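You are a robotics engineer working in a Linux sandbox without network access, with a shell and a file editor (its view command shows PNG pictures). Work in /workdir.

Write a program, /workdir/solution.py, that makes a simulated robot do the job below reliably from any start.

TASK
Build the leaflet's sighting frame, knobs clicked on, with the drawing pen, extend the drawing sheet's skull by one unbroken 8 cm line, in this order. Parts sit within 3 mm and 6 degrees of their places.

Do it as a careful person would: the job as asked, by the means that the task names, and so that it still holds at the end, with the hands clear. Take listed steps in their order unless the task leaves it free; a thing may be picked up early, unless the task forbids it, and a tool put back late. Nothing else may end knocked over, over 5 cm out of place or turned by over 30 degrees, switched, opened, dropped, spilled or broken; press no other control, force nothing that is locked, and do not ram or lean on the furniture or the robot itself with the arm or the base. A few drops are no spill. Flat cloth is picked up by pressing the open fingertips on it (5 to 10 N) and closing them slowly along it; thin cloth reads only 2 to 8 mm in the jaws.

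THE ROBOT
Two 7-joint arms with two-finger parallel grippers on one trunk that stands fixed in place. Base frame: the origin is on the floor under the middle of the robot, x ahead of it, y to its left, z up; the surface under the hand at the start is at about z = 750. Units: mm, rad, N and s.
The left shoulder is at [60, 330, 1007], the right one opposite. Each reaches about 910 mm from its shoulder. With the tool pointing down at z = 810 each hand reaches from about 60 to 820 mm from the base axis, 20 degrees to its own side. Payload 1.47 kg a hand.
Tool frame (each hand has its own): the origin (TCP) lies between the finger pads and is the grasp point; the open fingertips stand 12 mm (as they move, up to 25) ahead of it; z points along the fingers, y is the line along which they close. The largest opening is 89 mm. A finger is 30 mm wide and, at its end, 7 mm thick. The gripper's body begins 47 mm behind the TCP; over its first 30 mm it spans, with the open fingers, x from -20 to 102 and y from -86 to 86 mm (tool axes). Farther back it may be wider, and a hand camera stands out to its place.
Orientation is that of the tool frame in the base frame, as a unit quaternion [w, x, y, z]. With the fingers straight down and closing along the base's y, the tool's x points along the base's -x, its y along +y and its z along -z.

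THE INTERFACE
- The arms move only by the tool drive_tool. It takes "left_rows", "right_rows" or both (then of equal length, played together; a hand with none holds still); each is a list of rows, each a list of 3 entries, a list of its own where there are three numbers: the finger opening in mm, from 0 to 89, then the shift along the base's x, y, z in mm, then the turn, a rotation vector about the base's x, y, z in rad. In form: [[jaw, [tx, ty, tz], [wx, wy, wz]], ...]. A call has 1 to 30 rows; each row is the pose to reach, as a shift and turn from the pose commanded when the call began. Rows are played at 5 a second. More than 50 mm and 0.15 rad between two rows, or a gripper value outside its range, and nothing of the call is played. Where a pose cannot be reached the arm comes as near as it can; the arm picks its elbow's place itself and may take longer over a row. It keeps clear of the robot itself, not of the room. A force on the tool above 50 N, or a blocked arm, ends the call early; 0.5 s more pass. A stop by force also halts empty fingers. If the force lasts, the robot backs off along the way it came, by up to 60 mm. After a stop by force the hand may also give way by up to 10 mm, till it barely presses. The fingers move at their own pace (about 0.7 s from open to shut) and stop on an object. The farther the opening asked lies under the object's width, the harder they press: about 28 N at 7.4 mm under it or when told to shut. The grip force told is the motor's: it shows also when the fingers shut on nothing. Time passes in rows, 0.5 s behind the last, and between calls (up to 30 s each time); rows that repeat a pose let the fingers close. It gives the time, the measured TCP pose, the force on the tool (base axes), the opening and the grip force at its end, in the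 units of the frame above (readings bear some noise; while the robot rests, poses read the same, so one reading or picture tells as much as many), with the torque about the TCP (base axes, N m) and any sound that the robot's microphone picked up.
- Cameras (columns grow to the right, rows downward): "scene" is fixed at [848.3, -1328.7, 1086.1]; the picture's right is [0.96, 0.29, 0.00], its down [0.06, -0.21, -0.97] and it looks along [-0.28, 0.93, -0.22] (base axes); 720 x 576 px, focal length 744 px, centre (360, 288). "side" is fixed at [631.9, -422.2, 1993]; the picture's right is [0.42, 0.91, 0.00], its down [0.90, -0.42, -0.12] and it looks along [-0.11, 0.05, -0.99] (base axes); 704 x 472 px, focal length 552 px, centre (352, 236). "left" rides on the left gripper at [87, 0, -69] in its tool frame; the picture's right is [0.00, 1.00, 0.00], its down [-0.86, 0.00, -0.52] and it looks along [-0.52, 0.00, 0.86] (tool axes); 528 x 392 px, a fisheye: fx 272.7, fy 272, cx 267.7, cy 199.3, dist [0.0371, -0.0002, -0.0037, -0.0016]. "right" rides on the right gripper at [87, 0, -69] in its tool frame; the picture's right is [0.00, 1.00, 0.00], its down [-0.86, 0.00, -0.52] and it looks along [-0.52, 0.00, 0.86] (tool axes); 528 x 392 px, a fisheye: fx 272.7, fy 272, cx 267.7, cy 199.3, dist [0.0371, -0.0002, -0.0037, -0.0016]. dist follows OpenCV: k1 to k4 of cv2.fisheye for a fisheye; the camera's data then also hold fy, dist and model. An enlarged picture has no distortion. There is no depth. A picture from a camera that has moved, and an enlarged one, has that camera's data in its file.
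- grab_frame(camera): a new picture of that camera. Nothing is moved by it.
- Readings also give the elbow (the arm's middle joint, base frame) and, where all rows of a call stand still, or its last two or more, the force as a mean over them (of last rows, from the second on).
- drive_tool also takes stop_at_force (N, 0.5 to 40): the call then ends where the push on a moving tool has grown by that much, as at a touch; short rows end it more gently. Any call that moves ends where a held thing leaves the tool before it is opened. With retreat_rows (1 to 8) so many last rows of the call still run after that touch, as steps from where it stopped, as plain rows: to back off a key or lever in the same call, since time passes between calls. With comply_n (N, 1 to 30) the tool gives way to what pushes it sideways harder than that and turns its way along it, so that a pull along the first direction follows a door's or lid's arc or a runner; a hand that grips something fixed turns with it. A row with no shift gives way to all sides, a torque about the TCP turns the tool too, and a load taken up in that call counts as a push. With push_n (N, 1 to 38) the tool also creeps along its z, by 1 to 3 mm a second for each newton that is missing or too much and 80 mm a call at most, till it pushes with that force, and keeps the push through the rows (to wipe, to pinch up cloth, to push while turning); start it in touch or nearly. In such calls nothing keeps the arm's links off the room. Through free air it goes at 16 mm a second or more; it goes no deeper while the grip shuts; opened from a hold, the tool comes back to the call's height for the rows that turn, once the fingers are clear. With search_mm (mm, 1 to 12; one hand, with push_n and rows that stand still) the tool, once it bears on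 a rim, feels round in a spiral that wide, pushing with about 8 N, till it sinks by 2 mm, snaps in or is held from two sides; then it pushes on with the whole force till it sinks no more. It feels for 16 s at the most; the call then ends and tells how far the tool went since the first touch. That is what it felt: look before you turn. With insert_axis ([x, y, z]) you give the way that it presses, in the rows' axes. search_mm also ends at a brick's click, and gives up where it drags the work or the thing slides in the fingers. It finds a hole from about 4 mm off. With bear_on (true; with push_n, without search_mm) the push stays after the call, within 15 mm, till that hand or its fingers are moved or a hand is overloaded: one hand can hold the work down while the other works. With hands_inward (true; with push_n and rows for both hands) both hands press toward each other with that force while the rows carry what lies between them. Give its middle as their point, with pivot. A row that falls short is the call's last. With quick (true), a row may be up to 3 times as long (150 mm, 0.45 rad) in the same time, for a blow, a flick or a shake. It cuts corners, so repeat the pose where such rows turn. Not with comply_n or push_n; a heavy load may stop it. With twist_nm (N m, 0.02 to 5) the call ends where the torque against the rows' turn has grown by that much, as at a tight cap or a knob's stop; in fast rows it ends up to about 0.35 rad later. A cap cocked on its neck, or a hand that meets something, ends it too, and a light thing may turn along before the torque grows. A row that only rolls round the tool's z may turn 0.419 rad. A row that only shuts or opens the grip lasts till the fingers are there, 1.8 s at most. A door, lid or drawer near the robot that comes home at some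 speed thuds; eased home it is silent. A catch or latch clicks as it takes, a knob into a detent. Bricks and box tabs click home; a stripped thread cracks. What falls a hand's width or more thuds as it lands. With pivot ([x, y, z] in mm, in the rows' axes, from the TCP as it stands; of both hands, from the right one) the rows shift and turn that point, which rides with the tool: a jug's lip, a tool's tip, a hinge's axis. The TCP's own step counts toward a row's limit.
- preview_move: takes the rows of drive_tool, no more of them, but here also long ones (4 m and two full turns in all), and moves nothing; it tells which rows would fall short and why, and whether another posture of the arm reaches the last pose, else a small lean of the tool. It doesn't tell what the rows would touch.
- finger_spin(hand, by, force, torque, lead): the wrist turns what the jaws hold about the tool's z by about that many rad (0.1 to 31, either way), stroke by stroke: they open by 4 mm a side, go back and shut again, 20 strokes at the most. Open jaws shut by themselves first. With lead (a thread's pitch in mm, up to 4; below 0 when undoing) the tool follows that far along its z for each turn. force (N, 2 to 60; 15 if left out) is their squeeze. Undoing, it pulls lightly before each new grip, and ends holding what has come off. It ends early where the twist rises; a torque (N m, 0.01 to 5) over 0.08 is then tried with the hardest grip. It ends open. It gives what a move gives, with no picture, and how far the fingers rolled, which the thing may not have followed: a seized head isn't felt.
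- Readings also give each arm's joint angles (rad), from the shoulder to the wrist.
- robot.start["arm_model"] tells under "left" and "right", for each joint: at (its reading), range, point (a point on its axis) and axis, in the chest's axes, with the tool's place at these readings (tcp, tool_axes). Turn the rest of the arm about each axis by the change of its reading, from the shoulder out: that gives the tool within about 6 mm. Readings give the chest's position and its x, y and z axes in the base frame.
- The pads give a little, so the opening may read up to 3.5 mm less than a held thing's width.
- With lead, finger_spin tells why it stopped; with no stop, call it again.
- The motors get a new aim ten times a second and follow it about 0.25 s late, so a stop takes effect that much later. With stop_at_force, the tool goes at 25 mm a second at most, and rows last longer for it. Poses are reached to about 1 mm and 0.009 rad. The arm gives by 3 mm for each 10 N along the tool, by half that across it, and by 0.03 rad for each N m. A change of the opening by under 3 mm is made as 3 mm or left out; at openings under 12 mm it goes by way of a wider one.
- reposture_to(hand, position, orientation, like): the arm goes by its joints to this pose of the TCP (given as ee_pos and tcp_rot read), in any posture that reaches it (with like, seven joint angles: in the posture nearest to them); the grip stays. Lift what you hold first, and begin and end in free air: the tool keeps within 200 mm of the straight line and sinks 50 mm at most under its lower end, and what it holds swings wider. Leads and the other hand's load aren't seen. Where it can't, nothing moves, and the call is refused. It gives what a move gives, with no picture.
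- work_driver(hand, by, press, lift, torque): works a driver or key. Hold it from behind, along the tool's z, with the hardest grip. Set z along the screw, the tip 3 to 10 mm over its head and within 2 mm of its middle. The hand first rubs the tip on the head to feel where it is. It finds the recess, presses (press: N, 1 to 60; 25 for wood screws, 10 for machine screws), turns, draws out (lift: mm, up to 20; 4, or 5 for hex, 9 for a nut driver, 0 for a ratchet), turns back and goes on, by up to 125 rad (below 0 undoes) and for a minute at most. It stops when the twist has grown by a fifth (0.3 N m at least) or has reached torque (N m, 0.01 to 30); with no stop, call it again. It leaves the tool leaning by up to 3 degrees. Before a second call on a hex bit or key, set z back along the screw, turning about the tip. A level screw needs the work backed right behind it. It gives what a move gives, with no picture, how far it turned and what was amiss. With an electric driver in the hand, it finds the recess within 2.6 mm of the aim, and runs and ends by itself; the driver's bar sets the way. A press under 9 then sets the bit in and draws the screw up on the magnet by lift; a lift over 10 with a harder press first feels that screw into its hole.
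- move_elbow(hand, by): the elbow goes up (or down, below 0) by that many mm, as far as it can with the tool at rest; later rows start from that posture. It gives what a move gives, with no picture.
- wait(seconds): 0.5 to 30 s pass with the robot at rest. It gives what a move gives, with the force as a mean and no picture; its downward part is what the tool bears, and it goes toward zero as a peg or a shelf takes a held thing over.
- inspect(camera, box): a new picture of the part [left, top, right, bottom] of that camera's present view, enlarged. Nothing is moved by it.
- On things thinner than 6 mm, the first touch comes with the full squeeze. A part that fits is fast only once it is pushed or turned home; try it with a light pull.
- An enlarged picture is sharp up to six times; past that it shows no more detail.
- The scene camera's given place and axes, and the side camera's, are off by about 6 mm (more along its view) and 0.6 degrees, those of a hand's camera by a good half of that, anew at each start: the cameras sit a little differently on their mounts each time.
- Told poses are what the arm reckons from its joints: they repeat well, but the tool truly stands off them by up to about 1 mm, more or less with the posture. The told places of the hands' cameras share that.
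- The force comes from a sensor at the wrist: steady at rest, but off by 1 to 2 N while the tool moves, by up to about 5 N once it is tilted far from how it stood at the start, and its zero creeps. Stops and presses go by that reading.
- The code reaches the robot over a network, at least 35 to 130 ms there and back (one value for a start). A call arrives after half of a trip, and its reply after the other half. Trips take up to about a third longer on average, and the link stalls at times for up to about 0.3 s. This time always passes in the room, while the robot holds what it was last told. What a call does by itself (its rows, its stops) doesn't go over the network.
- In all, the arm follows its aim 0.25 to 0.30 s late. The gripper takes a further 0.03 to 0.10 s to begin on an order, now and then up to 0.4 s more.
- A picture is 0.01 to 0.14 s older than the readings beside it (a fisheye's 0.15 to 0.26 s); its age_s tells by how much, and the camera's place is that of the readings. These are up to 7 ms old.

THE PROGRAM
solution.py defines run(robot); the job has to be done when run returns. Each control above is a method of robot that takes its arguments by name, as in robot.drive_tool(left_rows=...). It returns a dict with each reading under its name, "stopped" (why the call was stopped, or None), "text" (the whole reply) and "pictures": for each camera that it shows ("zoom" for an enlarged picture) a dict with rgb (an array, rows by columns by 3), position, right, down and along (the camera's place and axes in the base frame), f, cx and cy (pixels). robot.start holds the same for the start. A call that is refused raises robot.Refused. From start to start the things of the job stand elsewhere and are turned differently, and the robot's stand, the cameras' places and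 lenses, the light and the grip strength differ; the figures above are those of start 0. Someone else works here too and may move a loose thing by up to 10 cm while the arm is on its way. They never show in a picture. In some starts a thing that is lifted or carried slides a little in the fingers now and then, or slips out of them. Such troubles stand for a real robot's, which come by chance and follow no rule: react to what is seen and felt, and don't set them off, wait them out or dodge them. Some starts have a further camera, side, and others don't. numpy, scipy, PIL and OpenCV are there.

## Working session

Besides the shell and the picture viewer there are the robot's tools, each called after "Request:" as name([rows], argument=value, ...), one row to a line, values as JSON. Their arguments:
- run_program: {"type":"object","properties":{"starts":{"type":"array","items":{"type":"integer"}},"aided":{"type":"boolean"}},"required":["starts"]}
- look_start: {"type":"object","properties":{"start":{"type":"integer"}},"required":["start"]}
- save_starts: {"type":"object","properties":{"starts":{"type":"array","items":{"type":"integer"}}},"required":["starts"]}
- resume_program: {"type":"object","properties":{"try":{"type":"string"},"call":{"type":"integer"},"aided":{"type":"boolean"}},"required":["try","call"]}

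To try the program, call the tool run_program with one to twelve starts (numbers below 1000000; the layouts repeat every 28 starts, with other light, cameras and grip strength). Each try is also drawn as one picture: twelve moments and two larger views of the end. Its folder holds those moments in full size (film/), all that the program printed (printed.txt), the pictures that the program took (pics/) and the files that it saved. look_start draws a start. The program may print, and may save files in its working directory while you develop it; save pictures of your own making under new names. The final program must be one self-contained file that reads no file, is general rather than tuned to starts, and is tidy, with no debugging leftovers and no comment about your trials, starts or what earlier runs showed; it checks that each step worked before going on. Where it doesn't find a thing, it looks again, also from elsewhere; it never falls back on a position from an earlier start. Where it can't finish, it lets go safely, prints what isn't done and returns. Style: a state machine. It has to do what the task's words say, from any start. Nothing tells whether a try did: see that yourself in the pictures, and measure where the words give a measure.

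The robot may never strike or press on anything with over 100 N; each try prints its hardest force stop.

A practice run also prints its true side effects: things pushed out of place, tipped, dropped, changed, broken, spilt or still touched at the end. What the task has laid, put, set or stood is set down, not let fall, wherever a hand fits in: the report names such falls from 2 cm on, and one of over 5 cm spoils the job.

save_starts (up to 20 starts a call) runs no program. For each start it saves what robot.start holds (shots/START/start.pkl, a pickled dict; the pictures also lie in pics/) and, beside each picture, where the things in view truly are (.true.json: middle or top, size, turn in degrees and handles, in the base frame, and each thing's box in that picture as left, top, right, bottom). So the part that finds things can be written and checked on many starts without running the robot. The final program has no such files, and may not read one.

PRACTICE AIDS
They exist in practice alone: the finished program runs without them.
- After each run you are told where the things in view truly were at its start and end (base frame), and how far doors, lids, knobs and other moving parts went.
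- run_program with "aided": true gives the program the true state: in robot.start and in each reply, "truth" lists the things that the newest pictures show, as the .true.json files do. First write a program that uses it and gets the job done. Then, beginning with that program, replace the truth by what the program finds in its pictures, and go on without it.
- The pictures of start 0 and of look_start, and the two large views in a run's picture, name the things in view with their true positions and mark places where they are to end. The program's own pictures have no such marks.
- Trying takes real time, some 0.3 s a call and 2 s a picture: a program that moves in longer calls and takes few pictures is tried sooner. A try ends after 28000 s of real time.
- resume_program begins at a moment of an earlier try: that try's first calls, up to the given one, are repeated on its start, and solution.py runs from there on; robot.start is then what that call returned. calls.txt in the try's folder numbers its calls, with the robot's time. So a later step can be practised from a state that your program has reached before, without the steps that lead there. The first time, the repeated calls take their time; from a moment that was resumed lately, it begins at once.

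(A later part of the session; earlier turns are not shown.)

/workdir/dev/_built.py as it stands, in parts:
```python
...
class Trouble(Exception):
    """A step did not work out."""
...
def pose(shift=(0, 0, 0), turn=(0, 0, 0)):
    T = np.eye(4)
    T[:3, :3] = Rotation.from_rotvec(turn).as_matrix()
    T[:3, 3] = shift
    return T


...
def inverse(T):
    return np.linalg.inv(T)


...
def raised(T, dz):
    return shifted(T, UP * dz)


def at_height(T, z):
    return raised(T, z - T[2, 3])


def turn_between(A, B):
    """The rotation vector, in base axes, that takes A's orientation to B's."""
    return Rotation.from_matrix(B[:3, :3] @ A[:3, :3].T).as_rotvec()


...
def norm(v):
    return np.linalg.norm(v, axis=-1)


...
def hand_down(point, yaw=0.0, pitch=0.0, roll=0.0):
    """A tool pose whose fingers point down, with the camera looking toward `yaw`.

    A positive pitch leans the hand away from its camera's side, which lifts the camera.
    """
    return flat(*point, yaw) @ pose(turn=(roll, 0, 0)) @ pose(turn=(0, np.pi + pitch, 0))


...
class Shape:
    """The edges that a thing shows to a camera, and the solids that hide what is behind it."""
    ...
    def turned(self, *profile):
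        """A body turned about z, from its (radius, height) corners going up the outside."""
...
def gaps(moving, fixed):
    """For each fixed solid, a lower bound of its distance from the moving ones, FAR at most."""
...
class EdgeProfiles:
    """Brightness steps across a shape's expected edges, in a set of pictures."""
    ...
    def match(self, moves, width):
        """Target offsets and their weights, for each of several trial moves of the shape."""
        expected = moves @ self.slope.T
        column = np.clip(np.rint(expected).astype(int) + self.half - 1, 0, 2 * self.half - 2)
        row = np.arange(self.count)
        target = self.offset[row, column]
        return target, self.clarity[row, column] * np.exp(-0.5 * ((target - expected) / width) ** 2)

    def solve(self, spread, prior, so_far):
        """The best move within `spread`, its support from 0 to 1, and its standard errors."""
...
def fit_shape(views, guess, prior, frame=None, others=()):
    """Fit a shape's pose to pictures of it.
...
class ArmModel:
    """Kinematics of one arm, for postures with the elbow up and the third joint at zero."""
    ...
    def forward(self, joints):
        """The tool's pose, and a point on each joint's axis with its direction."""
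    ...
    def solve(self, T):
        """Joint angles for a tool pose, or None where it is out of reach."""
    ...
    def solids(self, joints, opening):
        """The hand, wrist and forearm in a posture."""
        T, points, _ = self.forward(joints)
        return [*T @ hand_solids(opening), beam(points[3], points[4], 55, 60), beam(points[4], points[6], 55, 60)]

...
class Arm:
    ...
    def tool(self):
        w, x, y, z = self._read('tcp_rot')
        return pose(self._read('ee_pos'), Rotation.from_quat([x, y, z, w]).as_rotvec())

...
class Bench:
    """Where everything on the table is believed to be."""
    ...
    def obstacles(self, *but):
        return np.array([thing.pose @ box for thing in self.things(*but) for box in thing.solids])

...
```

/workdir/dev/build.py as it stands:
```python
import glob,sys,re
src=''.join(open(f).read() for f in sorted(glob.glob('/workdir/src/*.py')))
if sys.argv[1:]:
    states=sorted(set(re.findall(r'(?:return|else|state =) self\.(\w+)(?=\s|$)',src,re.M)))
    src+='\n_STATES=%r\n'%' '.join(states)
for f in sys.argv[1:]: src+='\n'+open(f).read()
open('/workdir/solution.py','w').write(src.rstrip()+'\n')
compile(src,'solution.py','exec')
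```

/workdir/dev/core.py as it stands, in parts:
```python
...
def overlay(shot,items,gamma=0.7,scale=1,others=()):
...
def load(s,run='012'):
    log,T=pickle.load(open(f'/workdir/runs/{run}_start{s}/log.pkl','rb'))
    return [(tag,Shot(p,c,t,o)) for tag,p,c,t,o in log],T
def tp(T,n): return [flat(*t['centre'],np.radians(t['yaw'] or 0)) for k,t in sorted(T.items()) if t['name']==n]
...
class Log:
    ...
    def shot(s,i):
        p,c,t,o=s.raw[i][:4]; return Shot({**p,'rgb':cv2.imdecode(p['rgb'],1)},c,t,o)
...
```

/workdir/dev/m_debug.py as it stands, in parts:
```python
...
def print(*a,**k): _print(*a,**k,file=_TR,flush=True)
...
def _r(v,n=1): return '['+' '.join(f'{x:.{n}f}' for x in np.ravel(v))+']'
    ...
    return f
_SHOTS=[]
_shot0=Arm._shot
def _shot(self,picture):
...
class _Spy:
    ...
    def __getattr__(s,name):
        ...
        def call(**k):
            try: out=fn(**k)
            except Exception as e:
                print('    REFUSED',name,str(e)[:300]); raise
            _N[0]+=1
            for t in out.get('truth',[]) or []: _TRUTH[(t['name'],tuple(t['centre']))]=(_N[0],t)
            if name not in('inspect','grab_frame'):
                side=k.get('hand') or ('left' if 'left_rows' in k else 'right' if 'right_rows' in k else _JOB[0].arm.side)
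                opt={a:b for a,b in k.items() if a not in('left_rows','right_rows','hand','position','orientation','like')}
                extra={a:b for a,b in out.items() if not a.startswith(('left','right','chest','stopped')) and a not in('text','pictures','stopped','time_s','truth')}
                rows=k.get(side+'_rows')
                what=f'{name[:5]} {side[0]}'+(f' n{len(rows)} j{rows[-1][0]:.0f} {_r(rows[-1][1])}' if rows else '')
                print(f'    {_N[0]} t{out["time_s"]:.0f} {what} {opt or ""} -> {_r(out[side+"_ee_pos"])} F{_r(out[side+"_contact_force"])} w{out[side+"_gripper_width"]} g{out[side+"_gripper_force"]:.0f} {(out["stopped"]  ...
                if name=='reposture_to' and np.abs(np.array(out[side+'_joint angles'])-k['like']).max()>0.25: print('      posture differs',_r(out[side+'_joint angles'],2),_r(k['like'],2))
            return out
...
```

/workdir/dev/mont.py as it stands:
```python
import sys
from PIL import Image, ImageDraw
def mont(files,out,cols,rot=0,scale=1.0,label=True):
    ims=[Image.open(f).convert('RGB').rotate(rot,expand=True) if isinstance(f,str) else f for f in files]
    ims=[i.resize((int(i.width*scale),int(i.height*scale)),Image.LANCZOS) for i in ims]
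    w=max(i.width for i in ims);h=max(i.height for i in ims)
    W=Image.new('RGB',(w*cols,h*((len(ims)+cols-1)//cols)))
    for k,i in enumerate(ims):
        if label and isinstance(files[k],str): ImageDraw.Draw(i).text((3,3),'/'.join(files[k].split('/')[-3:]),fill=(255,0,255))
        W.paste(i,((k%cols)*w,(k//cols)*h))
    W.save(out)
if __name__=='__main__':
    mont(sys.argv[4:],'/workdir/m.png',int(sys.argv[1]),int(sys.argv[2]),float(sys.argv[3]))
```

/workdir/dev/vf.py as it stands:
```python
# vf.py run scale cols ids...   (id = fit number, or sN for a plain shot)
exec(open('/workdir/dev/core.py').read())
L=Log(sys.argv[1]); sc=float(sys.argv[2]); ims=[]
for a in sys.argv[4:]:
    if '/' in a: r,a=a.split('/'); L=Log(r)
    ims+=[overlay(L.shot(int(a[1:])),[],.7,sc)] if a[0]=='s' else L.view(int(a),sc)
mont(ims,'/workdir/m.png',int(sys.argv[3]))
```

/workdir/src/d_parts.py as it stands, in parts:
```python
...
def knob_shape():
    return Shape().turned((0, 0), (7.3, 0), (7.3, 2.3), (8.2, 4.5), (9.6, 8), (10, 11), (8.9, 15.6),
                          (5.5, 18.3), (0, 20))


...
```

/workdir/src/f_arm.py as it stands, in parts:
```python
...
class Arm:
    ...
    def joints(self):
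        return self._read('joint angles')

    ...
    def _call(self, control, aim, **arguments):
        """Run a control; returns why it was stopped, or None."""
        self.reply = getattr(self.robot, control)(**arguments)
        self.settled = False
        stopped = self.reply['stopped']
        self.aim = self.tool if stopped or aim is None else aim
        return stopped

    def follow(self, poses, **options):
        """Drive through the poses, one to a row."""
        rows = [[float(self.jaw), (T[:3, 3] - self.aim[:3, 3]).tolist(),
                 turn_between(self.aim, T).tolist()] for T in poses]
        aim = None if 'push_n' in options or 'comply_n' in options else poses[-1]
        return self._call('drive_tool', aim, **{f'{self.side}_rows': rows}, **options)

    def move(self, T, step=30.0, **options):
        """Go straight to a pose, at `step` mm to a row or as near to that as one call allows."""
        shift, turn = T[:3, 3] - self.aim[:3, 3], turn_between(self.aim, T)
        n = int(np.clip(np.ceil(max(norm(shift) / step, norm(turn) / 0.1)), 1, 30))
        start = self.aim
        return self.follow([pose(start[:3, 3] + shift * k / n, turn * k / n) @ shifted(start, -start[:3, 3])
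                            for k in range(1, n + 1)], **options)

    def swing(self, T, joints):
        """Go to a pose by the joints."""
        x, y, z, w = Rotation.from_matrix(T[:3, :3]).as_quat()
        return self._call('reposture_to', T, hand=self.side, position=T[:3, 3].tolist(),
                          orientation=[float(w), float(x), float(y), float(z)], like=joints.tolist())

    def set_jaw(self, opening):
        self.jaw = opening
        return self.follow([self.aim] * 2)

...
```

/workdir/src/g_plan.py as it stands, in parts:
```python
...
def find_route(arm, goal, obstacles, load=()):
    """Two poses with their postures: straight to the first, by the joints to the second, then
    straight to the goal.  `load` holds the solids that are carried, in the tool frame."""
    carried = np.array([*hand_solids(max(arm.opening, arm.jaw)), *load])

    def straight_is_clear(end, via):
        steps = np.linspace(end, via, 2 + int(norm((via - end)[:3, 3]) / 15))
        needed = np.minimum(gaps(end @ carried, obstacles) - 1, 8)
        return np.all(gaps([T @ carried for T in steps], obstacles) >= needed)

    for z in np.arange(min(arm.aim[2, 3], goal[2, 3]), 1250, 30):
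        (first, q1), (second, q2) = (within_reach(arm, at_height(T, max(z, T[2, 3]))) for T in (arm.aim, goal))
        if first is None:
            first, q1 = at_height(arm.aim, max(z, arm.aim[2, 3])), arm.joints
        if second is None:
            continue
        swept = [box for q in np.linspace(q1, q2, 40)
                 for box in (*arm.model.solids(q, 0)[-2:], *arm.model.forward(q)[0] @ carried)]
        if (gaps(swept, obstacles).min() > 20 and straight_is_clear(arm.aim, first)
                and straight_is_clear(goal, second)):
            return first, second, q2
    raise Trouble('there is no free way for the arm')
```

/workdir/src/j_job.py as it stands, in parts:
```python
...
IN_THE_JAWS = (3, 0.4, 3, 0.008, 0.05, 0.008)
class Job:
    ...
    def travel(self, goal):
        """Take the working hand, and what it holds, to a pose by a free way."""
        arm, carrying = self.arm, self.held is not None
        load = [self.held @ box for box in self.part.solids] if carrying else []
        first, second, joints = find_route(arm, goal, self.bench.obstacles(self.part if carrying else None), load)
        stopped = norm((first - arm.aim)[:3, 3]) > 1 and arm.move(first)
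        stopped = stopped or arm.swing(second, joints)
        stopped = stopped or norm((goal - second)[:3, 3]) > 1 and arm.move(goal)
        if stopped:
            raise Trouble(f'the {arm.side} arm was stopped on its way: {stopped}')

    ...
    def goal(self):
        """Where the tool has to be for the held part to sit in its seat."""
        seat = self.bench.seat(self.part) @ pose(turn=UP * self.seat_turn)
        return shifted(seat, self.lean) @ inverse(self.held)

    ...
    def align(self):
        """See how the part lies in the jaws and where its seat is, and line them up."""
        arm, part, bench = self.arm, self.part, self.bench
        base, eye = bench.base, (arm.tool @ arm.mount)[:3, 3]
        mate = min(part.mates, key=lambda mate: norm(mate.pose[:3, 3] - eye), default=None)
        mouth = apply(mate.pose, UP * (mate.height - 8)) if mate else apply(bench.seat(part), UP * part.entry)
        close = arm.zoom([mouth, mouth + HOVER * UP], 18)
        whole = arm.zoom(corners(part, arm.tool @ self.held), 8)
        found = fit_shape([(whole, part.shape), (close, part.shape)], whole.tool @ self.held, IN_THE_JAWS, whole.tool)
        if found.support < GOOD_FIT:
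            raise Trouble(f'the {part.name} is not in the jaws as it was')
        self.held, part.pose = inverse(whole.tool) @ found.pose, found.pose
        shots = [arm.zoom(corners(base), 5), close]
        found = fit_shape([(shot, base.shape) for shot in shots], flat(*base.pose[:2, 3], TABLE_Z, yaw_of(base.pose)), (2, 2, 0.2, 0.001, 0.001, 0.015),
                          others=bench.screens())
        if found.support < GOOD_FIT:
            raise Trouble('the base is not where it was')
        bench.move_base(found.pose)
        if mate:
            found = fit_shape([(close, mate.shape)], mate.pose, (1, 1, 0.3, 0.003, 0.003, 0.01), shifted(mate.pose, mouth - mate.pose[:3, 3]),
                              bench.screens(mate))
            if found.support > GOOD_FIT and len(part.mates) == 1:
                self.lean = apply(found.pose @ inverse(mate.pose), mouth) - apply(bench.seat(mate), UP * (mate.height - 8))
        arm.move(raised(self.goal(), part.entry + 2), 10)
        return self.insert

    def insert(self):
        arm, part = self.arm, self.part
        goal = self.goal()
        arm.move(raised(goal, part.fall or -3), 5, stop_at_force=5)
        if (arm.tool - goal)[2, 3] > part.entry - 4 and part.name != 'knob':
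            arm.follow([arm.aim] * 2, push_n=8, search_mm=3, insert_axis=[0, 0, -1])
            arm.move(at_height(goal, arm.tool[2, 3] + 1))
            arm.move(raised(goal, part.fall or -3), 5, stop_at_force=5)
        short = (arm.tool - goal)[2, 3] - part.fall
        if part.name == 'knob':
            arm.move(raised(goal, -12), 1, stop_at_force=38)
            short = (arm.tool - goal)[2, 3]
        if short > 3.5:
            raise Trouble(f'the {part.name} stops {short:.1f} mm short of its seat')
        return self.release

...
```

```bash
cd /workdir; export OMP_NUM_THREADS=1 OPENBLAS_NUM_THREADS=1; cat > /tmp/c1.py <<'E'
exec(open('/workdir/dev/core.py').read())
st=pickle.load(open('shots/0/start.pkl','rb'))
m=ArmModel(st,'right')
q1=m.solve(hand_down((150,-700,1150),-0.4)); q2=np.array([0.99,0.43,0,1.77,0,0.95,-0.76])
print(q1)
b=Bench(); b.leaflet.pose=Log('017').fits[10]['pose']; print(b.leaflet.pose)
ob=np.array([b.leaflet.pose@s for s in b.leaflet.solids])
for q in np.linspace(q1,q2,15):
    T=m.forward(q)[0]; print(q,T[:3,3],gaps(m.solids(q,88),ob))
print(m.forward(np.array([-0.13,0.01,0.10,2.00,-0.05,1.57,0.95]))[0])
E
python /tmp/c1.py
```

```text
[-1.332 -0.291  0.     1.813  0.     1.619  2.21 ]
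[[  -0.046    0.999    0.001  367.552]
 [  -0.999   -0.046    0.001 -680.95 ]
 [   0.001   -0.001    1.     749.997]
 [   0.       0.       0.       1.   ]]
[-1.332 -0.291  0.     1.813  0.     1.619  2.21 ] [ 149.999 -699.996 1149.973] [60. 60. 60.]
[-1.166 -0.239  0.     1.81   0.     1.571  1.998] [ 217.401 -697.766 1134.781] [60. 60. 60.]
[-1.    -0.188  0.     1.807  0.     1.524  1.785] [ 285.926 -682.312 1118.621] [60. 60. 60.]
[-0.834 -0.136  0.     1.804  0.     1.476  1.573] [ 352.858 -653.301 1101.53 ] [60. 60. 60.]
[-0.668 -0.085  0.     1.801  0.     1.428  1.361] [ 415.424 -610.969 1083.548] [60.    46.213 60.   ]
[-0.503 -0.033  0.     1.798  0.     1.38   1.149] [ 470.908 -556.13  1064.719] [60.    33.214 60.   ]
[-0.337  0.018  0.     1.794  0.     1.332  0.937] [ 516.774 -490.156 1045.085] [60.    34.354 60.   ]
[-0.171  0.07   0.     1.791  0.     1.285  0.725] [ 550.785 -414.935 1024.695] [60.    56.114 60.   ]
[-0.005  0.121  0.     1.788  0.     1.237  0.513] [ 571.102 -332.804 1003.596] [60. 60. 60.]
[0.161 0.173 0.    1.785 0.    1.189 0.301] [ 576.377 -246.456  981.839] [60. 60. 60.]
[0.327 0.224 0.    1.782 0.    1.141 0.088] [ 565.817 -158.839  959.477] [60. 60. 60.]
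[ 0.492  0.276  0.     1.779  0.     1.093 -0.124] [539.235 -73.034 936.563] [60. 60. 60.]
[ 0.658  0.327  0.     1.776  0.     1.046 -0.336] [497.063   7.869 913.154] [60. 60. 60.]
[ 0.824  0.379  0.     1.773  0.     0.998 -0.548] [440.352  80.901 889.305] [60. 60. 60.]
[ 0.99  0.43  0.    1.77  0.    0.95 -0.76] [370.73  143.339 865.076] [60. 60. 60.]
[[   0.519   -0.741   -0.425  421.966]
 [  -0.828   -0.559   -0.036 -353.382]
 [  -0.211    0.371   -0.904  968.537]
 [   0.       0.       0.       1.   ]]
```

```bash
cd /workdir; export OMP_NUM_THREADS=1 OPENBLAS_NUM_THREADS=1; python - <<'E'
import re
p='src/f_arm.py'; s=open(p).read()
old=s[s.index('    def swing(self, T, joints):'):s.index('    def set_jaw')]
new='''    def swing(self, start, end):
        """Follow the tool's way from one posture to another, then take on that posture."""
        fine = [self.model.forward(joints)[0] for joints in np.linspace(start, end, 200)]
        rows = np.cumsum([max(norm((b - a)[:3, 3]) / 36, norm(turn_between(a, b)) / 0.11)
                          for a, b in zip(fine, fine[1:])])
        path = [T for T, new in zip(fine[1:], np.diff(rows.astype(int), append=-1)) if new]
        for k in range(0, len(path), 20):
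            stopped = self.follow(path[k:k + 20])
            if stopped:
                return stopped
        if np.abs(self.joints - end).max() < 0.1:
            return None
        x, y, z, w = Rotation.from_matrix(self.aim[:3, :3]).as_quat().tolist()
        return self._call('reposture_to', self.aim, hand=self.side, position=self.aim[:3, 3].tolist(),
                          orientation=[w, x, y, z], like=end.tolist())

'''
s=s.replace(old,new); open(p,'w').write(s)
p='src/g_plan.py'; s=open(p).read()
s=s.replace('''    """Two poses with their postures: straight to the first, by the joints to the second, then
    straight to the goal.  `load` holds the solids that are carried, in the tool frame."""''','''    """Two postures: the hand goes straight to the first, by the joints to the second, then
    straight to the goal.  `load` holds the solids that are carried, in the tool frame."""''')
s=s.replace("return first, second, q2","return q1, q2")
open(p,'w').write(s)
p='src/j_job.py'; s=open(p).read()
old=s[s.index("        first, second, joints = find_route"):s.index("        if stopped:\n            raise Trouble(f'the {arm.side} arm was")]
new='''        start, end = find_route(arm, goal, self.bench.obstacles(self.part if carrying else None), load)
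        stopped = arm.go(arm.model.forward(start)[0]) or arm.swing(start, end) or arm.go(goal)
'''
s=s.replace(old,new); open(p,'w').write(s)
p='src/f_arm.py'; s=open(p).read()
s=s.replace('''    def swing(self, start''','''    def go(self, T):
        """Like move, but with no call where the hand is there already."""
        return self.move(T) if norm((T - self.aim)[:3, 3]) > 1 else None

    def swing(self, start''')
open(p,'w').write(s)
p='dev/m_debug.py'; s=open(p).read()
s=s.replace("                if name=='reposture_to' and","                if name=='reposture_to': print('      drift was',_r(_Q[0].get(side,0)-np.array(k['like']),2))\n                _Q[0][side]=np.array(out[side+'_joint angles'])\n                if name=='reposture_to' and").replace("_SHOTS=[]\n","_SHOTS=[]; _Q=[{}]\n")
open(p,'w').write(s)
E
python dev/build.py dev/m_debug.py
```

```text
(no output)
```

Request:
run_program(starts=[0])

```text
start 0: the program ran to its end; ended at 278 s after 162 calls; force stops 0; side effects: sf knob0 is still touched; sf rail is still touched; picture: runs/018_start0/film.png
truly, at the start (base frame, mm): frame base middle [391.0, -287.0, 761.0], turned 0.0 degrees; grooved post middle [463.0, 27.0, 836.0], turned -79.0 degrees; grooved post middle [477.0, -47.0, 836.0], turned -79.0 degrees; bottom rail middle [304.0, 144.0, 778.0], turned -79.0 degrees; grid pane middle [436.0, 164.0, 806.0], turned -79.0 degrees; top rail middle [370.0, 146.0, 780.0], turned -79.0 degrees; sight rod middle [402.0, 0.0, 790.0], turned -79.0 degrees; sight sleeve middle [464.0, -183.0, 770.0], turned -40.0 degrees; peep sight middle [305.0, 32.0, 792.0], turned -79.0 degrees; post knob middle [330.0, -24.0, 778.0], turned -79.0 degrees; post knob middle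 [341.0, -83.0, 778.0], turned -79.0 degrees; drawing pen middle [697.0, -75.0, 756.0], turned -173.0 degrees; drawing sheet middle [700.0, -204.0, 750.0], its own corners [[552.0, 1.0, 750.0], [550.0, -410.0, 758.0], [848.0, -410.0, 754.0], [848.0, 10.0, 754.0]], 100% lying open; frame board middle [375.0, 66.0, 764.0], turned -79.0 degrees; pen cap middle [690.0, -16.0, 758.0], turned -173.0 degrees; brown wrapping paper middle [674.0, 253.0, 752.0], its own corners [[553.0, 365.0, 750.0], [608.0, 141.0, 752.0], [800.0, 129.0, 753.0], [740.0, 434.0, 756.0]], 100% lying open
truly, at the end (base frame, mm): frame base middle [391.0, -287.0, 761.0], turned 0.0 degrees; grooved post middle [471.0, -237.0, 836.0], turned 0.0 degrees; grooved post middle [312.0, -238.0, 836.0], turned 0.0 degrees; bottom rail middle [390.0, -238.0, 782.0], turned 0.0 degrees; grid pane middle [392.0, -237.0, 844.0], turned -180.0 degrees; top rail middle [392.0, -237.0, 902.0], turned 180.0 degrees; sight rod middle [402.0, 0.0, 790.0], turned -79.0 degrees; sight sleeve middle [464.0, -183.0, 770.0], turned -40.0 degrees; peep sight middle [305.0, 32.0, 792.0], turned -79.0 degrees; post knob middle [313.0, -237.0, 918.0], turned 140.0 degrees; post knob middle [341.0, -83.0, 778.0], turned -79.0 degrees; drawing pen middle [697.0, -75.0, 756.0], turned -173.0 degrees; drawing sheet middle [700.0, -204.0, 750.0], its own corners [[552.0, 1.0, 750.0], [550.0, -410.0, 758.0], [848.0, -410.0, 754.0], [848.0, 10.0, 754.0]], 100% lying open; frame board middle [375.0, 66.0, 764.0], turned -79.0 degrees
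SUMMARY seated 5 calls 162 events ['162:the knob stops 3.9 mm short of its seat']
```

```bash
cd /workdir; grep -A1 repos runs/018_start0/trace.txt | grep drift | head -20; dev/pl 018 'approach top rail' | cut -c1-220
```

```text
      drift was [1.32 -0.21 -1.12 -0.00 -0.21 0.01 0.26]
      drift was [-0.40 -0.00 0.38 -0.00 0.02 0.00 -0.02]
      drift was [0.41 -0.02 -0.32 -0.00 -0.10 0.01 0.09]
      drift was [1.14 -0.20 -0.81 -0.02 -0.35 0.08 0.35]
      drift was [-0.80 0.14 0.93 -0.02 -0.33 0.05 0.22]
      drift was [0.16 -0.00 -0.15 0.00 -0.02 -0.00 0.02]
      drift was [0.60 -0.04 -0.47 -0.00 -0.15 0.02 0.14]
      drift was [-0.90 -0.22 0.90 -0.00 0.47 0.01 -0.41]
      drift was [-0.17 0.02 0.37 0.01 -0.26 -0.02 0.10]
      drift was [0.68 -0.03 -0.66 -0.00 -0.08 0.02 0.07]
      drift was [-0.20 0.02 0.35 -0.01 -0.20 0.04 0.09]
      drift was [1.11 -0.20 -0.80 -0.01 -0.34 0.07 0.34]
      drift was [-0.81 0.25 1.00 -0.03 -0.63 0.14 0.40]
      drift was [0.29 -0.02 -0.26 -0.00 -0.12 0.01 0.11]
      drift was [-0.19 -0.01 0.15 -0.00 0.11 0.01 -0.11]
 == approach top rail
 119 t210 drive r n20 j88 [357.7 194.3 -99.0] -> [507.9 -505.6 1050.7] F[0.1 0.3 0.0] w87.5 g0 
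 120 t215 drive r n20 j88 [7.7 484.8 -125.7] -> [515.9 -20.5 925.7] F[0.0 0.1 0.2] w87.5 g0 
 121 t217 drive r n9 j88 [-145.6 166.9 -56.6] -> [369.1 146.3 868.6] F[0.1 -0.2 0.2] w87.5 g0 
 122 t219 repos r -> [369.9 145.6 869.1] F[0.1 -0.1 -0.1] w87.5 g0 
 drift was [-0.81 0.25 1.00 -0.03 -0.63 0.14 0.40]
 fit#32 top rail s=0.92 d=[-0.6 -0.3 0.0] r=[0 1 -1] at=[369.4 146.6 774.6]
 == grasp top rail
 124 t221 drive r n2 j34 [0.0 0.0 0.0] -> [369.7 145.6 868.5] F[0.0 0.1 0.1] w33.7 g0 
 125 t222 drive r n1 j34 [-0.4 0.6 -20.0] -> [369.6 147.2 849.4] F[0.0 -0.1 0.4] w33.7 g0 
 126 t225 drive r n5 j34 [0.0 0.0 -50.0] {sf: 6} -> [369.5 146.5 798.2] F[0.1 0.2 0.2] w33.7 g0 
 127 t226 drive r n2 j0 [0.0 0.0 0.0] -> [369.4 146.5 798.4] F[0.1 0.4 0.4] w20.1 g28 
 129 t228 drive r n3 j0 [0.0 0.0 30.0] -> [369.6 146.6 828.3] F[0.1 0.1 -0.3] w20.1 g28 
 == carry top rail
 130 t229 drive r n5 j0 [-0.0 -0.0 150.0] -> [369.1 146.6 979.1] F[0.1 0.2 0.0] w20.1 g28 
 131 t233 drive r n16 j0 [21.4 -384.9 0.0] -> [390.4 -238.2 978.7] F[0.3 0.2 0.1] w20.1 g28 
 132 t234 repos r -> [390.8 -238.0 978.6] F[0.1 0.0 -0.3] w20.1 g27 
 drift was [0.29 -0.02 -0.26 -0.00 -0.12 0.01 0.11]
 133 t235 drive r n1 j0 [0.3 0.1 -24.7] -> [391.0 -238.3 954.2] F[-0.4 0.2 -0.3] w20.1 g28 
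 == align top rail
 fit#33 top rail s=0.82 d=[0.1 0.2 2.7] r=[-1 -5 0] at=[391.4 -238.5 926.9]
 fit#34 base s=0.71 d=[0.4 0.6 -0.4] r=[1 -1 2] at=[391.9 -285.6 749.6]
 fit#35 post s=0.00 d=[0.0 0.0 -0.0] r=[-0 0 0] at=[471.5 -236.9 753.7]
 137 t237 drive r n1 j0 [0.1 0.7 -7.6] -> [390.9 -237.0 945.9] F[0.0 0.2 0.1] w20.1 g28 
 == insert top rail
 138 t239 drive r n6 j0 [0.0 0.0 -27.0] {sf: 5} -> [391.2 -237.1 923.4] F[-0.1 0.1 0.8] w20.1 g28 STOP 6 (right) FORCE 
 == release top rail
 139 t240 drive r n2 j28 [0.0 0.0 0.0] -> [391.2 -237.1 923.4] F[0.0 0.1 0.0] w28.1 g0 
 140 t241 drive r n3 j28 [0.0 0.0 60.0] -> [391.2 -237.8 983.8] F[0.1 0.1 0.0] w28.1 g0 
 141 t243 drive r n2 j88 [0.0 0.0 0.0] -> [391.3 -237.9 983.4] F[0.1 0.1 0.1] w87.5 g0 
 == check top rail
 fit#36 top rail s=0.89 d=[-0.4 -0.3 1.4] r=[-1 8 -2] at=[391.8 -237.3 897.0]
 == choose top rail
 == approach knob
 143 t249 drive r n20 j88 [-42.1 186.9 -100.8] -> [349.4 -50.8 881.9] F[0.2 -0.1 0.3] w87.5 g0 
 144 t251 drive r n4 j88 [-18.6 26.1 -17.5] -> [330.1 -24.0 864.5] F[0.1 0.1 0.3] w87.5 g0 
 fit#37 knob s=0.56 d=[-0.1 0.1 0.2] r=[-0 0 -0] at=[330.5 -23.9 767.7]
 == grasp knob
 146 t252 drive r n2 j34 [0.0 0.0 0.0] -> [330.2 -24.2 864.6] F[0.1 0.0 0.2] w33.7 g0 
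 147 t253 drive r n1 j34 [0.0 0.2 -19.7] -> [330.4 -24.1 844.3] F[0.2 0.2 0.1] w33.7 g0 
 148 t256 drive r n5 j34 [0.0 0.0 -50.0] {sf: 6} -> [330.2 -24.6 794.8] F[0.2 0.1 0.4] w33.7 g0 
 149 t257 drive r n2 j0 [0.0 0.0 0.0] -> [330.4 -24.4 795.0] F[0.2 0.1 0.3] w19.5 g28 
 151 t259 drive r n3 j0 [0.0 0.0 30.0] -> [330.9 -24.4 825.6] F[0.0 0.1 -0.1] w19.5 g28 
 == carry knob
 152 t261 drive r n5 j0 [-0.0 -0.0 150.0] -> [330.6 -24.3 974.0] F[0.0 0.1 -0.1] w19.5 g28 
 153 t267 drive r n20 j0 [-9.7 -190.5 4.5] -> [320.6 -214.9 979.9] F[-0.1 0.2 0.0] w19.5 g28 
 154 t268 drive r n4 j0 [-9.5 -23.9 -4.5] -> [311.2 -238.7 975.4] F[0.1 0.2 -0.2] w19.5 g28 
 155 t269 repos r -> [311.1 -238.2 975.3] F[0.0 0.1 -0.2] w19.5 g28 
 drift was [-0.19 -0.01 0.15 -0.00 0.11 0.01 -0.11]
 156 t270 drive r n1 j0 [0.0 0.0 -18.0] -> [311.5 -238.1 956.8] F[0.2 0.1 -0.2] w19.5 g28 
 == align knob
 fit#38 knob s=0.62 d=[4.3 0.1 -3.8] r=[2 -98 -0] at=[313.6 -237.9 932.8]
 fit#39 base s=0.61 d=[-0.1 0.1 -0.1] r=[0 -0 -1] at=[391.8 -285.5 749.9]
 fit#40 post s=0.70 d=[0.5 0.0 0.1] r=[-1 0 0] at=[311.0 -238.0 754.1]
 160 t272 drive r n2 j0 [-4.4 0.0 -14.1] -> [307.4 -239.1 943.0] F[0.0 0.2 -0.1] w19.5 g28 
 == insert knob
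 161 t273 drive r n4 j0 [0.0 0.0 -17.0] {sf: 5} -> [306.8 -238.3 935.7] F[0.2 0.0 0.4] w19.5 g28 STOP 4 (right) FORCE 
 162 t278 drive r n19 j0 [0.2 -0.1 -18.4] {sf: 38} -> [311.8 -236.5 933.2] F[-1.0 -0.1 25.7] w19.1 g28 
 !! TROUBLE the knob stops 3.9 mm short of its seat
```

```bash
cd /workdir; export OMP_NUM_THREADS=1 OPENBLAS_NUM_THREADS=1; python - <<'E'
exec(open('/workdir/dev/core.py').read())
L=Log('018')
print([(i,r[4],r[5]) for i,r in enumerate(L.raw) if r[5].startswith('grasp')]); print(L.fits[37]['shots'],L.fits[38]['shots'])
st=pickle.load(open('shots/0/start.pkl','rb')); m=ArmModel(st,'right')
q2=np.array([0.99,0.43,0,1.77,0,0.95,-0.76]); q1=q2+[-0.81,0.25,1.00,-0.03,-0.63,0.14,0.40]
for q in np.linspace(q1,q2,5): T=m.forward(q)[0]; print(T[:3,3],T[:3,2])
E
python dev/vf.py 018 0.9 3 37 38 33 s47 2>&1 | tail -1
```

```text
[(7, 24, 'grasp post'), (13, 49, 'grasp post'), (19, 75, 'grasp bottom rail'), (25, 101, 'grasp grid pane'), (31, 128, 'grasp top rail'), (37, 150, 'grasp knob')]
[36] [39, 38]
[369.928 143.335 865.348] [-0.01  -0.002 -1.   ]
[356.084 137.194 836.162] [-0.04  -0.071 -0.997]
[354.09  133.592 827.462] [-0.044 -0.096 -0.994]
[360.266 135.614 837.761] [-0.03  -0.074 -0.997]
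[370.73  143.339 865.076] [-0.005 -0.007 -1.   ]
IndexError: list index out of range
```

```bash
cd /workdir; export OMP_NUM_THREADS=1 OPENBLAS_NUM_THREADS=1; python dev/vf.py 018 0.85 3 37 s37 38 33 2>&1 | tail -1
```

```text
(no output)
```

View /workdir/m.png

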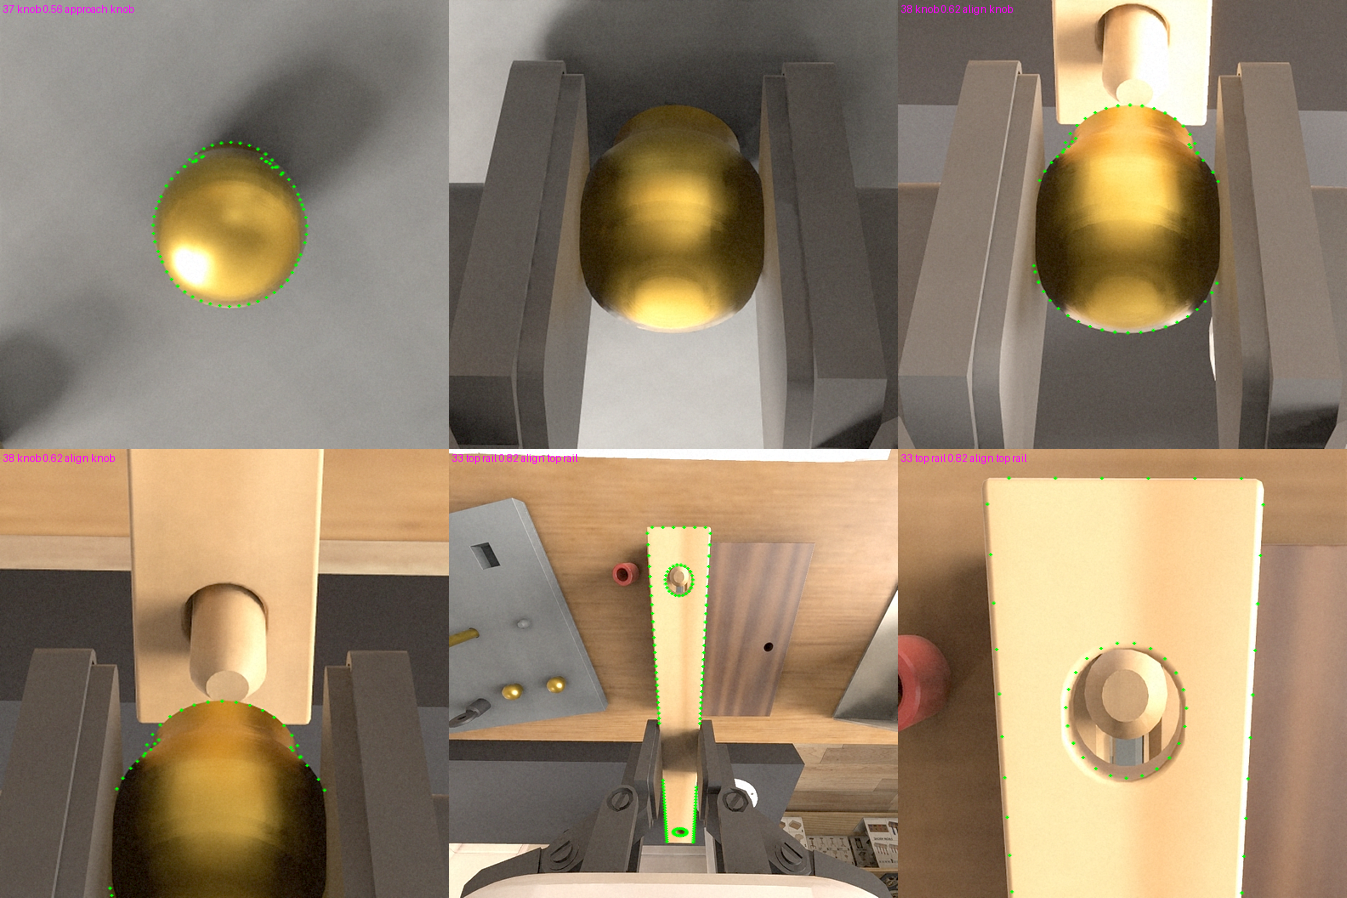

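```bash
cd /workdir; cat dev/tune.py; python - <<'E'
exec(open('/workdir/dev/core.py').read())
log,T=load(2); print([t for t,s in log])
E
```

```text
exec(open('/workdir/dev/core.py').read())
from scipy.optimize import minimize
STARTS=(2,8,11,16,19,22)
def tune(name,make,p0,tags=None,prior=(2,2,0.3,0.004,0.004,0.02),steps=(0.5,0.25,0.12),show=(2,16),pick=0,last=-1):
    data=[]
    for s in STARTS:
        L,T=load(s)
        shots=[sh for tag,sh in L if tag in (tags or [name])]
        if shots: data.append([s,shots,raised(tp(T,name)[pick],-H[name])])
    p=dict(p0)
    def refit(p):
        shape=make(**p); out=[]
        for d in data:
            f=fit_shape([(sh,shape) for sh in d[1]],d[2],prior); out.append(f)
        return out
    def quick(p,fits):
        shape=make(**p); tot=0
        for d,f in zip(data,fits):
            pr=np.array(prior)*0.1
            E=EdgeProfiles([(sh,shape) for sh in d[1]],f.pose,f.pose,pr,())
            if E.count<8: continue
            m=np.zeros((1,6))
            for it in range(3):
                t,w=E.match(m,2.0); w=w[0]; A=(E.slope.T*w)@E.slope*0.2+np.diag(np.array(prior)**-2.)
                m=np.linalg.solve(A,0.2*(w*t[0])@E.slope)[None]
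            tot+=E.match(m,1.5)[1].mean()
        return tot/len(data)
    for st in steps:
        fits=refit(p); best=quick(p,fits)
        for rep in range(3):
            for k in p:
                for sg in (1,-1):
                    while True:
                        q=dict(p); q[k]+=sg*st; v=quick(q,fits)
                        if v>best+1e-3: p,best=q,v
                        else: break
    fits=refit(p)
    print(name,{k:round(v,2) for k,v in p.items()},[float(round(f.support,2)) for f in fits])
    print('  off',[(inverse(d[2])@f.pose)[:3,3].round(1).tolist() for d,f in zip(data,fits)])
    return [overlay(sh,[(f.pose,make(**p),(0,255,0))],0.7,1.2) for d,f in zip(data,fits) if d[0] in show for sh in [d[1][last]]]


def pane(x=62.5,b=0.5,z0=14.5,z1=89.5,t=2,top=104):
    shape=Shape()
    for X in np.linspace(-x,x,6): shape.dark_bar((X-b,-t,14),(X+b,t,top),2,8)
    for Z in np.linspace(z0,z1,4): shape.dark_bar((-75,-t,Z-b),(75,t,Z+b),0,8)
    return shape
import inspect as I
D=lambda f:{k:float(v.default) for k,v in I.signature(f).parameters.items()}
if __name__=='__main__':
    ims=tune('grid pane',pane,D(pane),['top rail'],prior=(2,1,.3,.04,.003,.01),show=(8,16),last=0)
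    mont(ims,'/workdir/m.png',2)
['park', 'left', 'grooved post', 'grooved post', 'bottom rail', 'bottom rail', 'top rail', 'top rail', 'grid pane', 'peep sight', 'post knob', 'sight rod', 'sight sleeve', 'right', 'base', 'sheet', 'pen']
```

```bash
cd /workdir; export OMP_NUM_THREADS=1 OPENBLAS_NUM_THREADS=1; cat > dev/tune2.py <<'E'
exec(open('/workdir/dev/core.py').read())
import inspect as I
D=lambda f:{k:float(v.default) for k,v in I.signature(f).parameters.items()}
def tune2(make,data,steps=(0.5,0.25,0.12,0.06),scale=0.9):
    """data: list of (shots, pose, prior)"""
    p=D(make)
    def refit(p): return [fit_shape([(sh,make(**p)) for sh in d[0]],d[1],d[2]) for d in data]
    def quick(p,fits):
        shape=make(**p); tot=0
        for d,f in zip(data,fits):
            pr=np.maximum(np.array(d[2],float),1e-5)
            E=EdgeProfiles([(sh,shape) for sh in d[0]],f.pose,f.pose,pr*0.1,())
            if E.count<8: continue
            m=np.zeros((1,6))
            for it in range(3):
                t,w=E.match(m,2.5); w=w[0]; A=(E.slope.T*w)@E.slope*0.2+np.diag(pr**-2.)
                m=np.linalg.solve(A,0.2*(w*t[0])@E.slope)[None]
            tot+=E.match(m,2.0)[1].mean()
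        return tot/len(data)
    for st in steps:
        fits=refit(p); best=quick(p,fits)
        for rep in range(3):
            for k in p:
                for sg in (1,-1):
                    while True:
                        q=dict(p); q[k]+=sg*st; v=quick(q,fits)
                        if v>best+5e-4: p,best=q,v
                        else: break
    fits=refit(p)
    print({k:round(v,2) for k,v in p.items()},[float(round(f.support,2)) for f in fits])
    print('  off',[(inverse(d[1])@f.pose)[:3,3].round(1).tolist() for d,f in zip(data,fits)])
    return p,[overlay(d[0][0],[(f.pose,make(**p),(0,255,0))],0.7,scale) for d,f in zip(data,fits)]
E
cat > /tmp/k1.py <<'E'
exec(open('/workdir/dev/tune2.py').read())
L=Log('018'); pr=(1.5,1.5,0.01,0,0,0)
P=at_height(L.fits[37]['pose'],768)
data=[([L.shot(36)],P,pr),([L.shot(37)],P,pr),([L.shot(39)],L.fits[38]['guess'],pr),([L.shot(38)],L.fits[38]['guess'],pr)]
for s in (2,8,16):
    log,T=load(s); data.append(([sh for t,sh in log if t=='post knob'],raised(tp(T,'post knob')[0],-10),pr))
def knob(r0=7.3,r1=7.3,r2=8.2,r3=9.6,r4=10,r5=9.6,r6=8.4,r7=6,r8=3,z1=2.3,top=20):
    return Shape().turned((0,0),(r0,0),(r1,z1),(r2,5),(r3,8),(r4,11),(r5,14),(r6,16.5),(r7,top-1.6),(r8,top-0.4),(0,top))
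p,ims=tune2(knob,data)
for d in data[1:4]:
    f=fit_shape([(d[0][0],knob(**p))],d[1],IN_THE_JAWS,d[0][0].tool); print(f.support,(f.pose-d[1])[:3,3],turn_between(d[1],f.pose),f.error)
mont(ims[:3],'m.png',3)
E
python /tmp/k1.py
```

```text
{'r0': 6.74, 'r1': 7.36, 'r2': 8.2, 'r3': 9.73, 'r4': 9.94, 'r5': 9.48, 'r6': 8.77, 'r7': 6.25, 'r8': 3.0, 'z1': 2.55, 'top': 20.0} [0.54, 0.6, 0.55, 0.76, 0.78, 0.71, 0.77]
  off [[-0.7, 0.0, 0.0], [-0.8, -0.5, 0.0], [0.5, 0.0, 0.0], [0.4, 0.0, 0.0], [0.8, -0.7, -0.0], [-0.4, 0.8, -0.0], [-0.4, -1.3, -0.0]]
0.6128667772141126 [-0.975  0.161  0.062] [ 0.006 -0.005  0.   ] [0.227 0.088 0.119 0.005 0.009 0.008]
0.7436695238918049 [ 1.413 -0.053  2.52 ] [-0.     0.009 -0.   ] [0.196 0.088 0.107 0.005 0.008 0.008]
0.774126856609985 [ 0.273 -0.044  0.923] [-0.004  0.004 -0.   ] [0.696 0.095 0.868 0.005 0.008 0.008]
```

View /workdir/m.png

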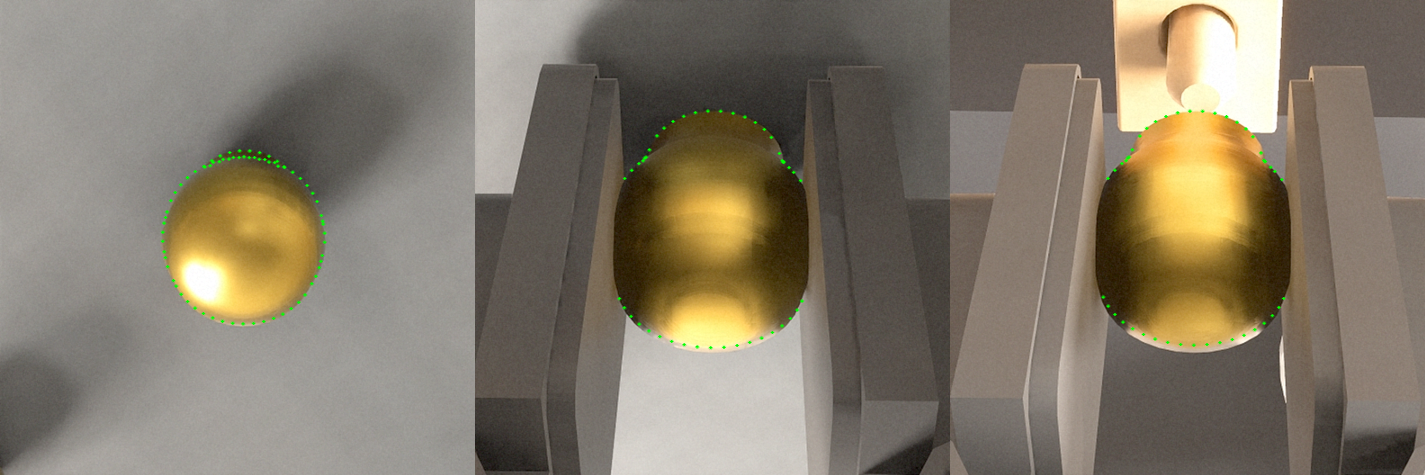

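```bash
cd /workdir; export OMP_NUM_THREADS=1 OPENBLAS_NUM_THREADS=1; cat > /tmp/k2.py <<'E'
exec(open('/workdir/dev/core.py').read())
L=Log(sys.argv[1])
G=[i for i,r in enumerate(L.raw) if r[5].startswith('grasp')]
for g in G:
    k=next((k for k,f in enumerate(L.fits) if f['shots'][0]>g and f['state'].startswith('align')),None)
    if k is None: break
    f=L.fits[k]; held=inverse(f['frame'])@f['guess']; sh=L.shape[f['name']]
    for tag,ids in (('close',[g]),('whole',f['shots'][:1]),('both',f['shots'])):
        S=[L.shot(i) for i in ids]
        r=fit_shape([(s,sh) for s in S],S[0].tool@held,IN_THE_JAWS,S[0].tool)
        d=inverse(S[0].tool)@r.pose@inverse(held)
        print(f['name'],tag,round(r.support,2),d[:3,3].round(1),(1000*turn_between(np.eye(4),d)).round(),r.error[[0,2,4]].round(3))
E
python /tmp/k2.py 018
```

```text
Traceback (most recent call last):
  File "/tmp/k2.py", line 5, in <module>
    k=next((k for k,f in enumerate(L.fits) if f['shots'][0]>g and f['state'].startswith('align')),None)
  File "/tmp/k2.py", line 5, in <genexpr>
    k=next((k for k,f in enumerate(L.fits) if f['shots'][0]>g and f['state'].startswith('align')),None)
                                              ^^^^^^^^^^^^^^^
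TypeError: '>' not supported between instances of 'NoneType' and 'int'
```

```bash
cd /workdir; export OMP_NUM_THREADS=1 OPENBLAS_NUM_THREADS=1; sed -i "s/if f\['shots'\]\[0\]>g and f\['state'\].startswith('align')/if f['state'].startswith('align') and f['shots'][0]>g/" /tmp/k2.py; python /tmp/k2.py 018
```

```text
post close 0.69 [ 4.3 -0.2 -4.7] [ -8. -60.   4.] [0.796 0.705 0.005]
post whole 0.67 [ 0.9  0.  -1. ] [-4. -2. -2.] [0.57  0.444 0.003]
post both 0.71 [ 1.5 -0.  -1.4] [-3. -6.  0.] [0.438 0.35  0.003]
post close 0.68 [ 2.9 -0.1 -4.1] [ -5. -60.   2.] [0.834 0.676 0.005]
post whole 0.8 [-0.1 -0.1 -1. ] [-4. -4. -0.] [0.484 0.34  0.003]
post both 0.83 [ 0.6 -0.1 -1.5] [-3. -8.  1.] [0.387 0.281 0.002]
bottom rail close 0.72 [-2.4  0.   1.2] [-1. 59.  2.] [0.475 0.673 0.009]
bottom rail whole 0.62 [-0.3  0.   0.8] [-3. -2. -5.] [0.513 0.779 0.008]
bottom rail both 0.61 [-0.1  0.1  1. ] [ -0. -16.  -4.] [0.337 0.516 0.004]
grid pane close 0.55 [-0.4  0.7 -0.5] [-32.  -4. -13.] [0.132 0.241 0.007]
grid pane whole 0.49 [-0.4 -0.  -0.6] [-3. -4. -1.] [0.142 0.246 0.008]
grid pane both 0.45 [-0.3 -0.2 -0.6] [-9. -3. -0.] [0.098 0.261 0.008]
top rail close 0.87 [-0.3  0.  -0.5] [-1.  4. -1.] [0.095 0.242 0.003]
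top rail whole 0.89 [-0.1  0.2  2.2] [-1.  2.  1.] [0.108 0.261 0.003]
top rail both 0.82 [0.1 0.2 2.7] [-1. -5.  0.] [0.052 0.158 0.002]
knob close 0.58 [ 3.1 -0.  -2.2] [  -2. -101.   -0.] [0.277 0.134 0.01 ]
knob whole 0.67 [ 4.1  0.2 -3.6] [  5. -99.   0.] [0.239 0.125 0.009]
knob both 0.62 [ 4.3  0.1 -3.8] [  2. -98.  -0.] [0.197 0.118 0.008]
```

```bash
cd /workdir; export OMP_NUM_THREADS=1 OPENBLAS_NUM_THREADS=1; ls -l --time-style=full-iso runs/018_start0/ | awk '{print $7,$9}'; python - <<'E'
p='src/f_arm.py'; s=open(p).read()
old=s[s.index('    def swing(self, start, end):'):s.index('    def set_jaw')]
new='''    def swing(self, start, end):
        """Follow the tool's way from one posture to another, in legs that each end in its posture."""
        postures = np.linspace(start, end, 200)
        poses = [self.model.forward(joints)[0] for joints in postures]
        rows = np.cumsum([max(norm((b - a)[:3, 3]) / 36, norm(turn_between(a, b)) / 0.11)
                          for a, b in zip(poses, poses[1:])])
        marks = 1 + np.flatnonzero(np.diff(rows.astype(int), append=-1))
        for leg in np.array_split(marks, 1 + len(marks) // 10):
            stopped = self.follow([poses[k] for k in leg]) or self.reposture(postures[leg[-1]])
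            if stopped:
                return stopped
        return None

    def reposture(self, joints):
        """Bring the elbow back to where the posture has it, with the tool in its place."""
        if np.abs(self.joints - joints).max() < 0.15:
            return None
        x, y, z, w = Rotation.from_matrix(self.aim[:3, :3]).as_quat().tolist()
        return self._call('reposture_to', self.aim, hand=self.side, position=self.aim[:3, 3].tolist(),
                          orientation=[w, x, y, z], like=joints.tolist())

'''
s=s.replace(old,new); open(p,'w').write(s)
p='src/j_job.py'; s=open(p).read()
s=s.replace("whole.tool @ self.held, IN_THE_JAWS, whole.tool)","whole.tool @ self.held,\n                          IN_THE_JAWS if part.name != 'knob' else (0.2, 0.3, 3, 0.004, 0.004, 0.001), whole.tool)")
s=s.replace('''            arm.move(raised(goal, -12), 1, stop_at_force=38)
''','''            for n in (10, 20, 30, 38):
                arm.follow([arm.aim] * 10, push_n=n, bear_on=True)
''')
open(p,'w').write(s)
p='src/d_parts.py'; s=open(p).read()
s=s.replace('''(0, 0), (7.3, 0), (7.3, 2.3), (8.2, 4.5), (9.6, 8), (10, 11), (8.9, 15.6),
                          (5.5, 18.3), (0, 20))''','''(0, 0), (7, 0), (7.4, 2.5), (8.2, 5), (9.7, 8), (10, 11), (9.6, 14), (8.7, 16.5),
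                          (6.2, 18.8), (3, 19.8), (0, 20))''')
open(p,'w').write(s)
p='dev/m_debug.py'; s=open(p).read()
s=s.replace("if name not in('inspect','grab_frame'):","if name not in('inspect','grab_frame'):\n                sw=__import__('sys')._getframe(3).f_code.co_name=='swing' and not out['stopped']")
s=s.replace("                print(f'    {_N[0]} t{out","                if not sw: print(f'    {_N[0]} t{out")
s=s.replace("if name=='reposture_to': print('      drift was'","if name=='reposture_to' and np.abs(_Q[0].get(side,0)-np.array(k['like'])).max()>0.7: print('      drift was'")
open(p,'w').write(s)
E
python dev/build.py dev/m_debug.py
```

```text
 
00:00:00.000000000 calls.txt
00:27:25.718953282 film
00:00:00.000000000 film.png
00:26:23.150965885 log.pkl
00:26:04.121485329 pics
00:26:23.150965885 printed.txt
00:18:51.388600078 solution.py
00:26:23.147581310 trace.txt
```

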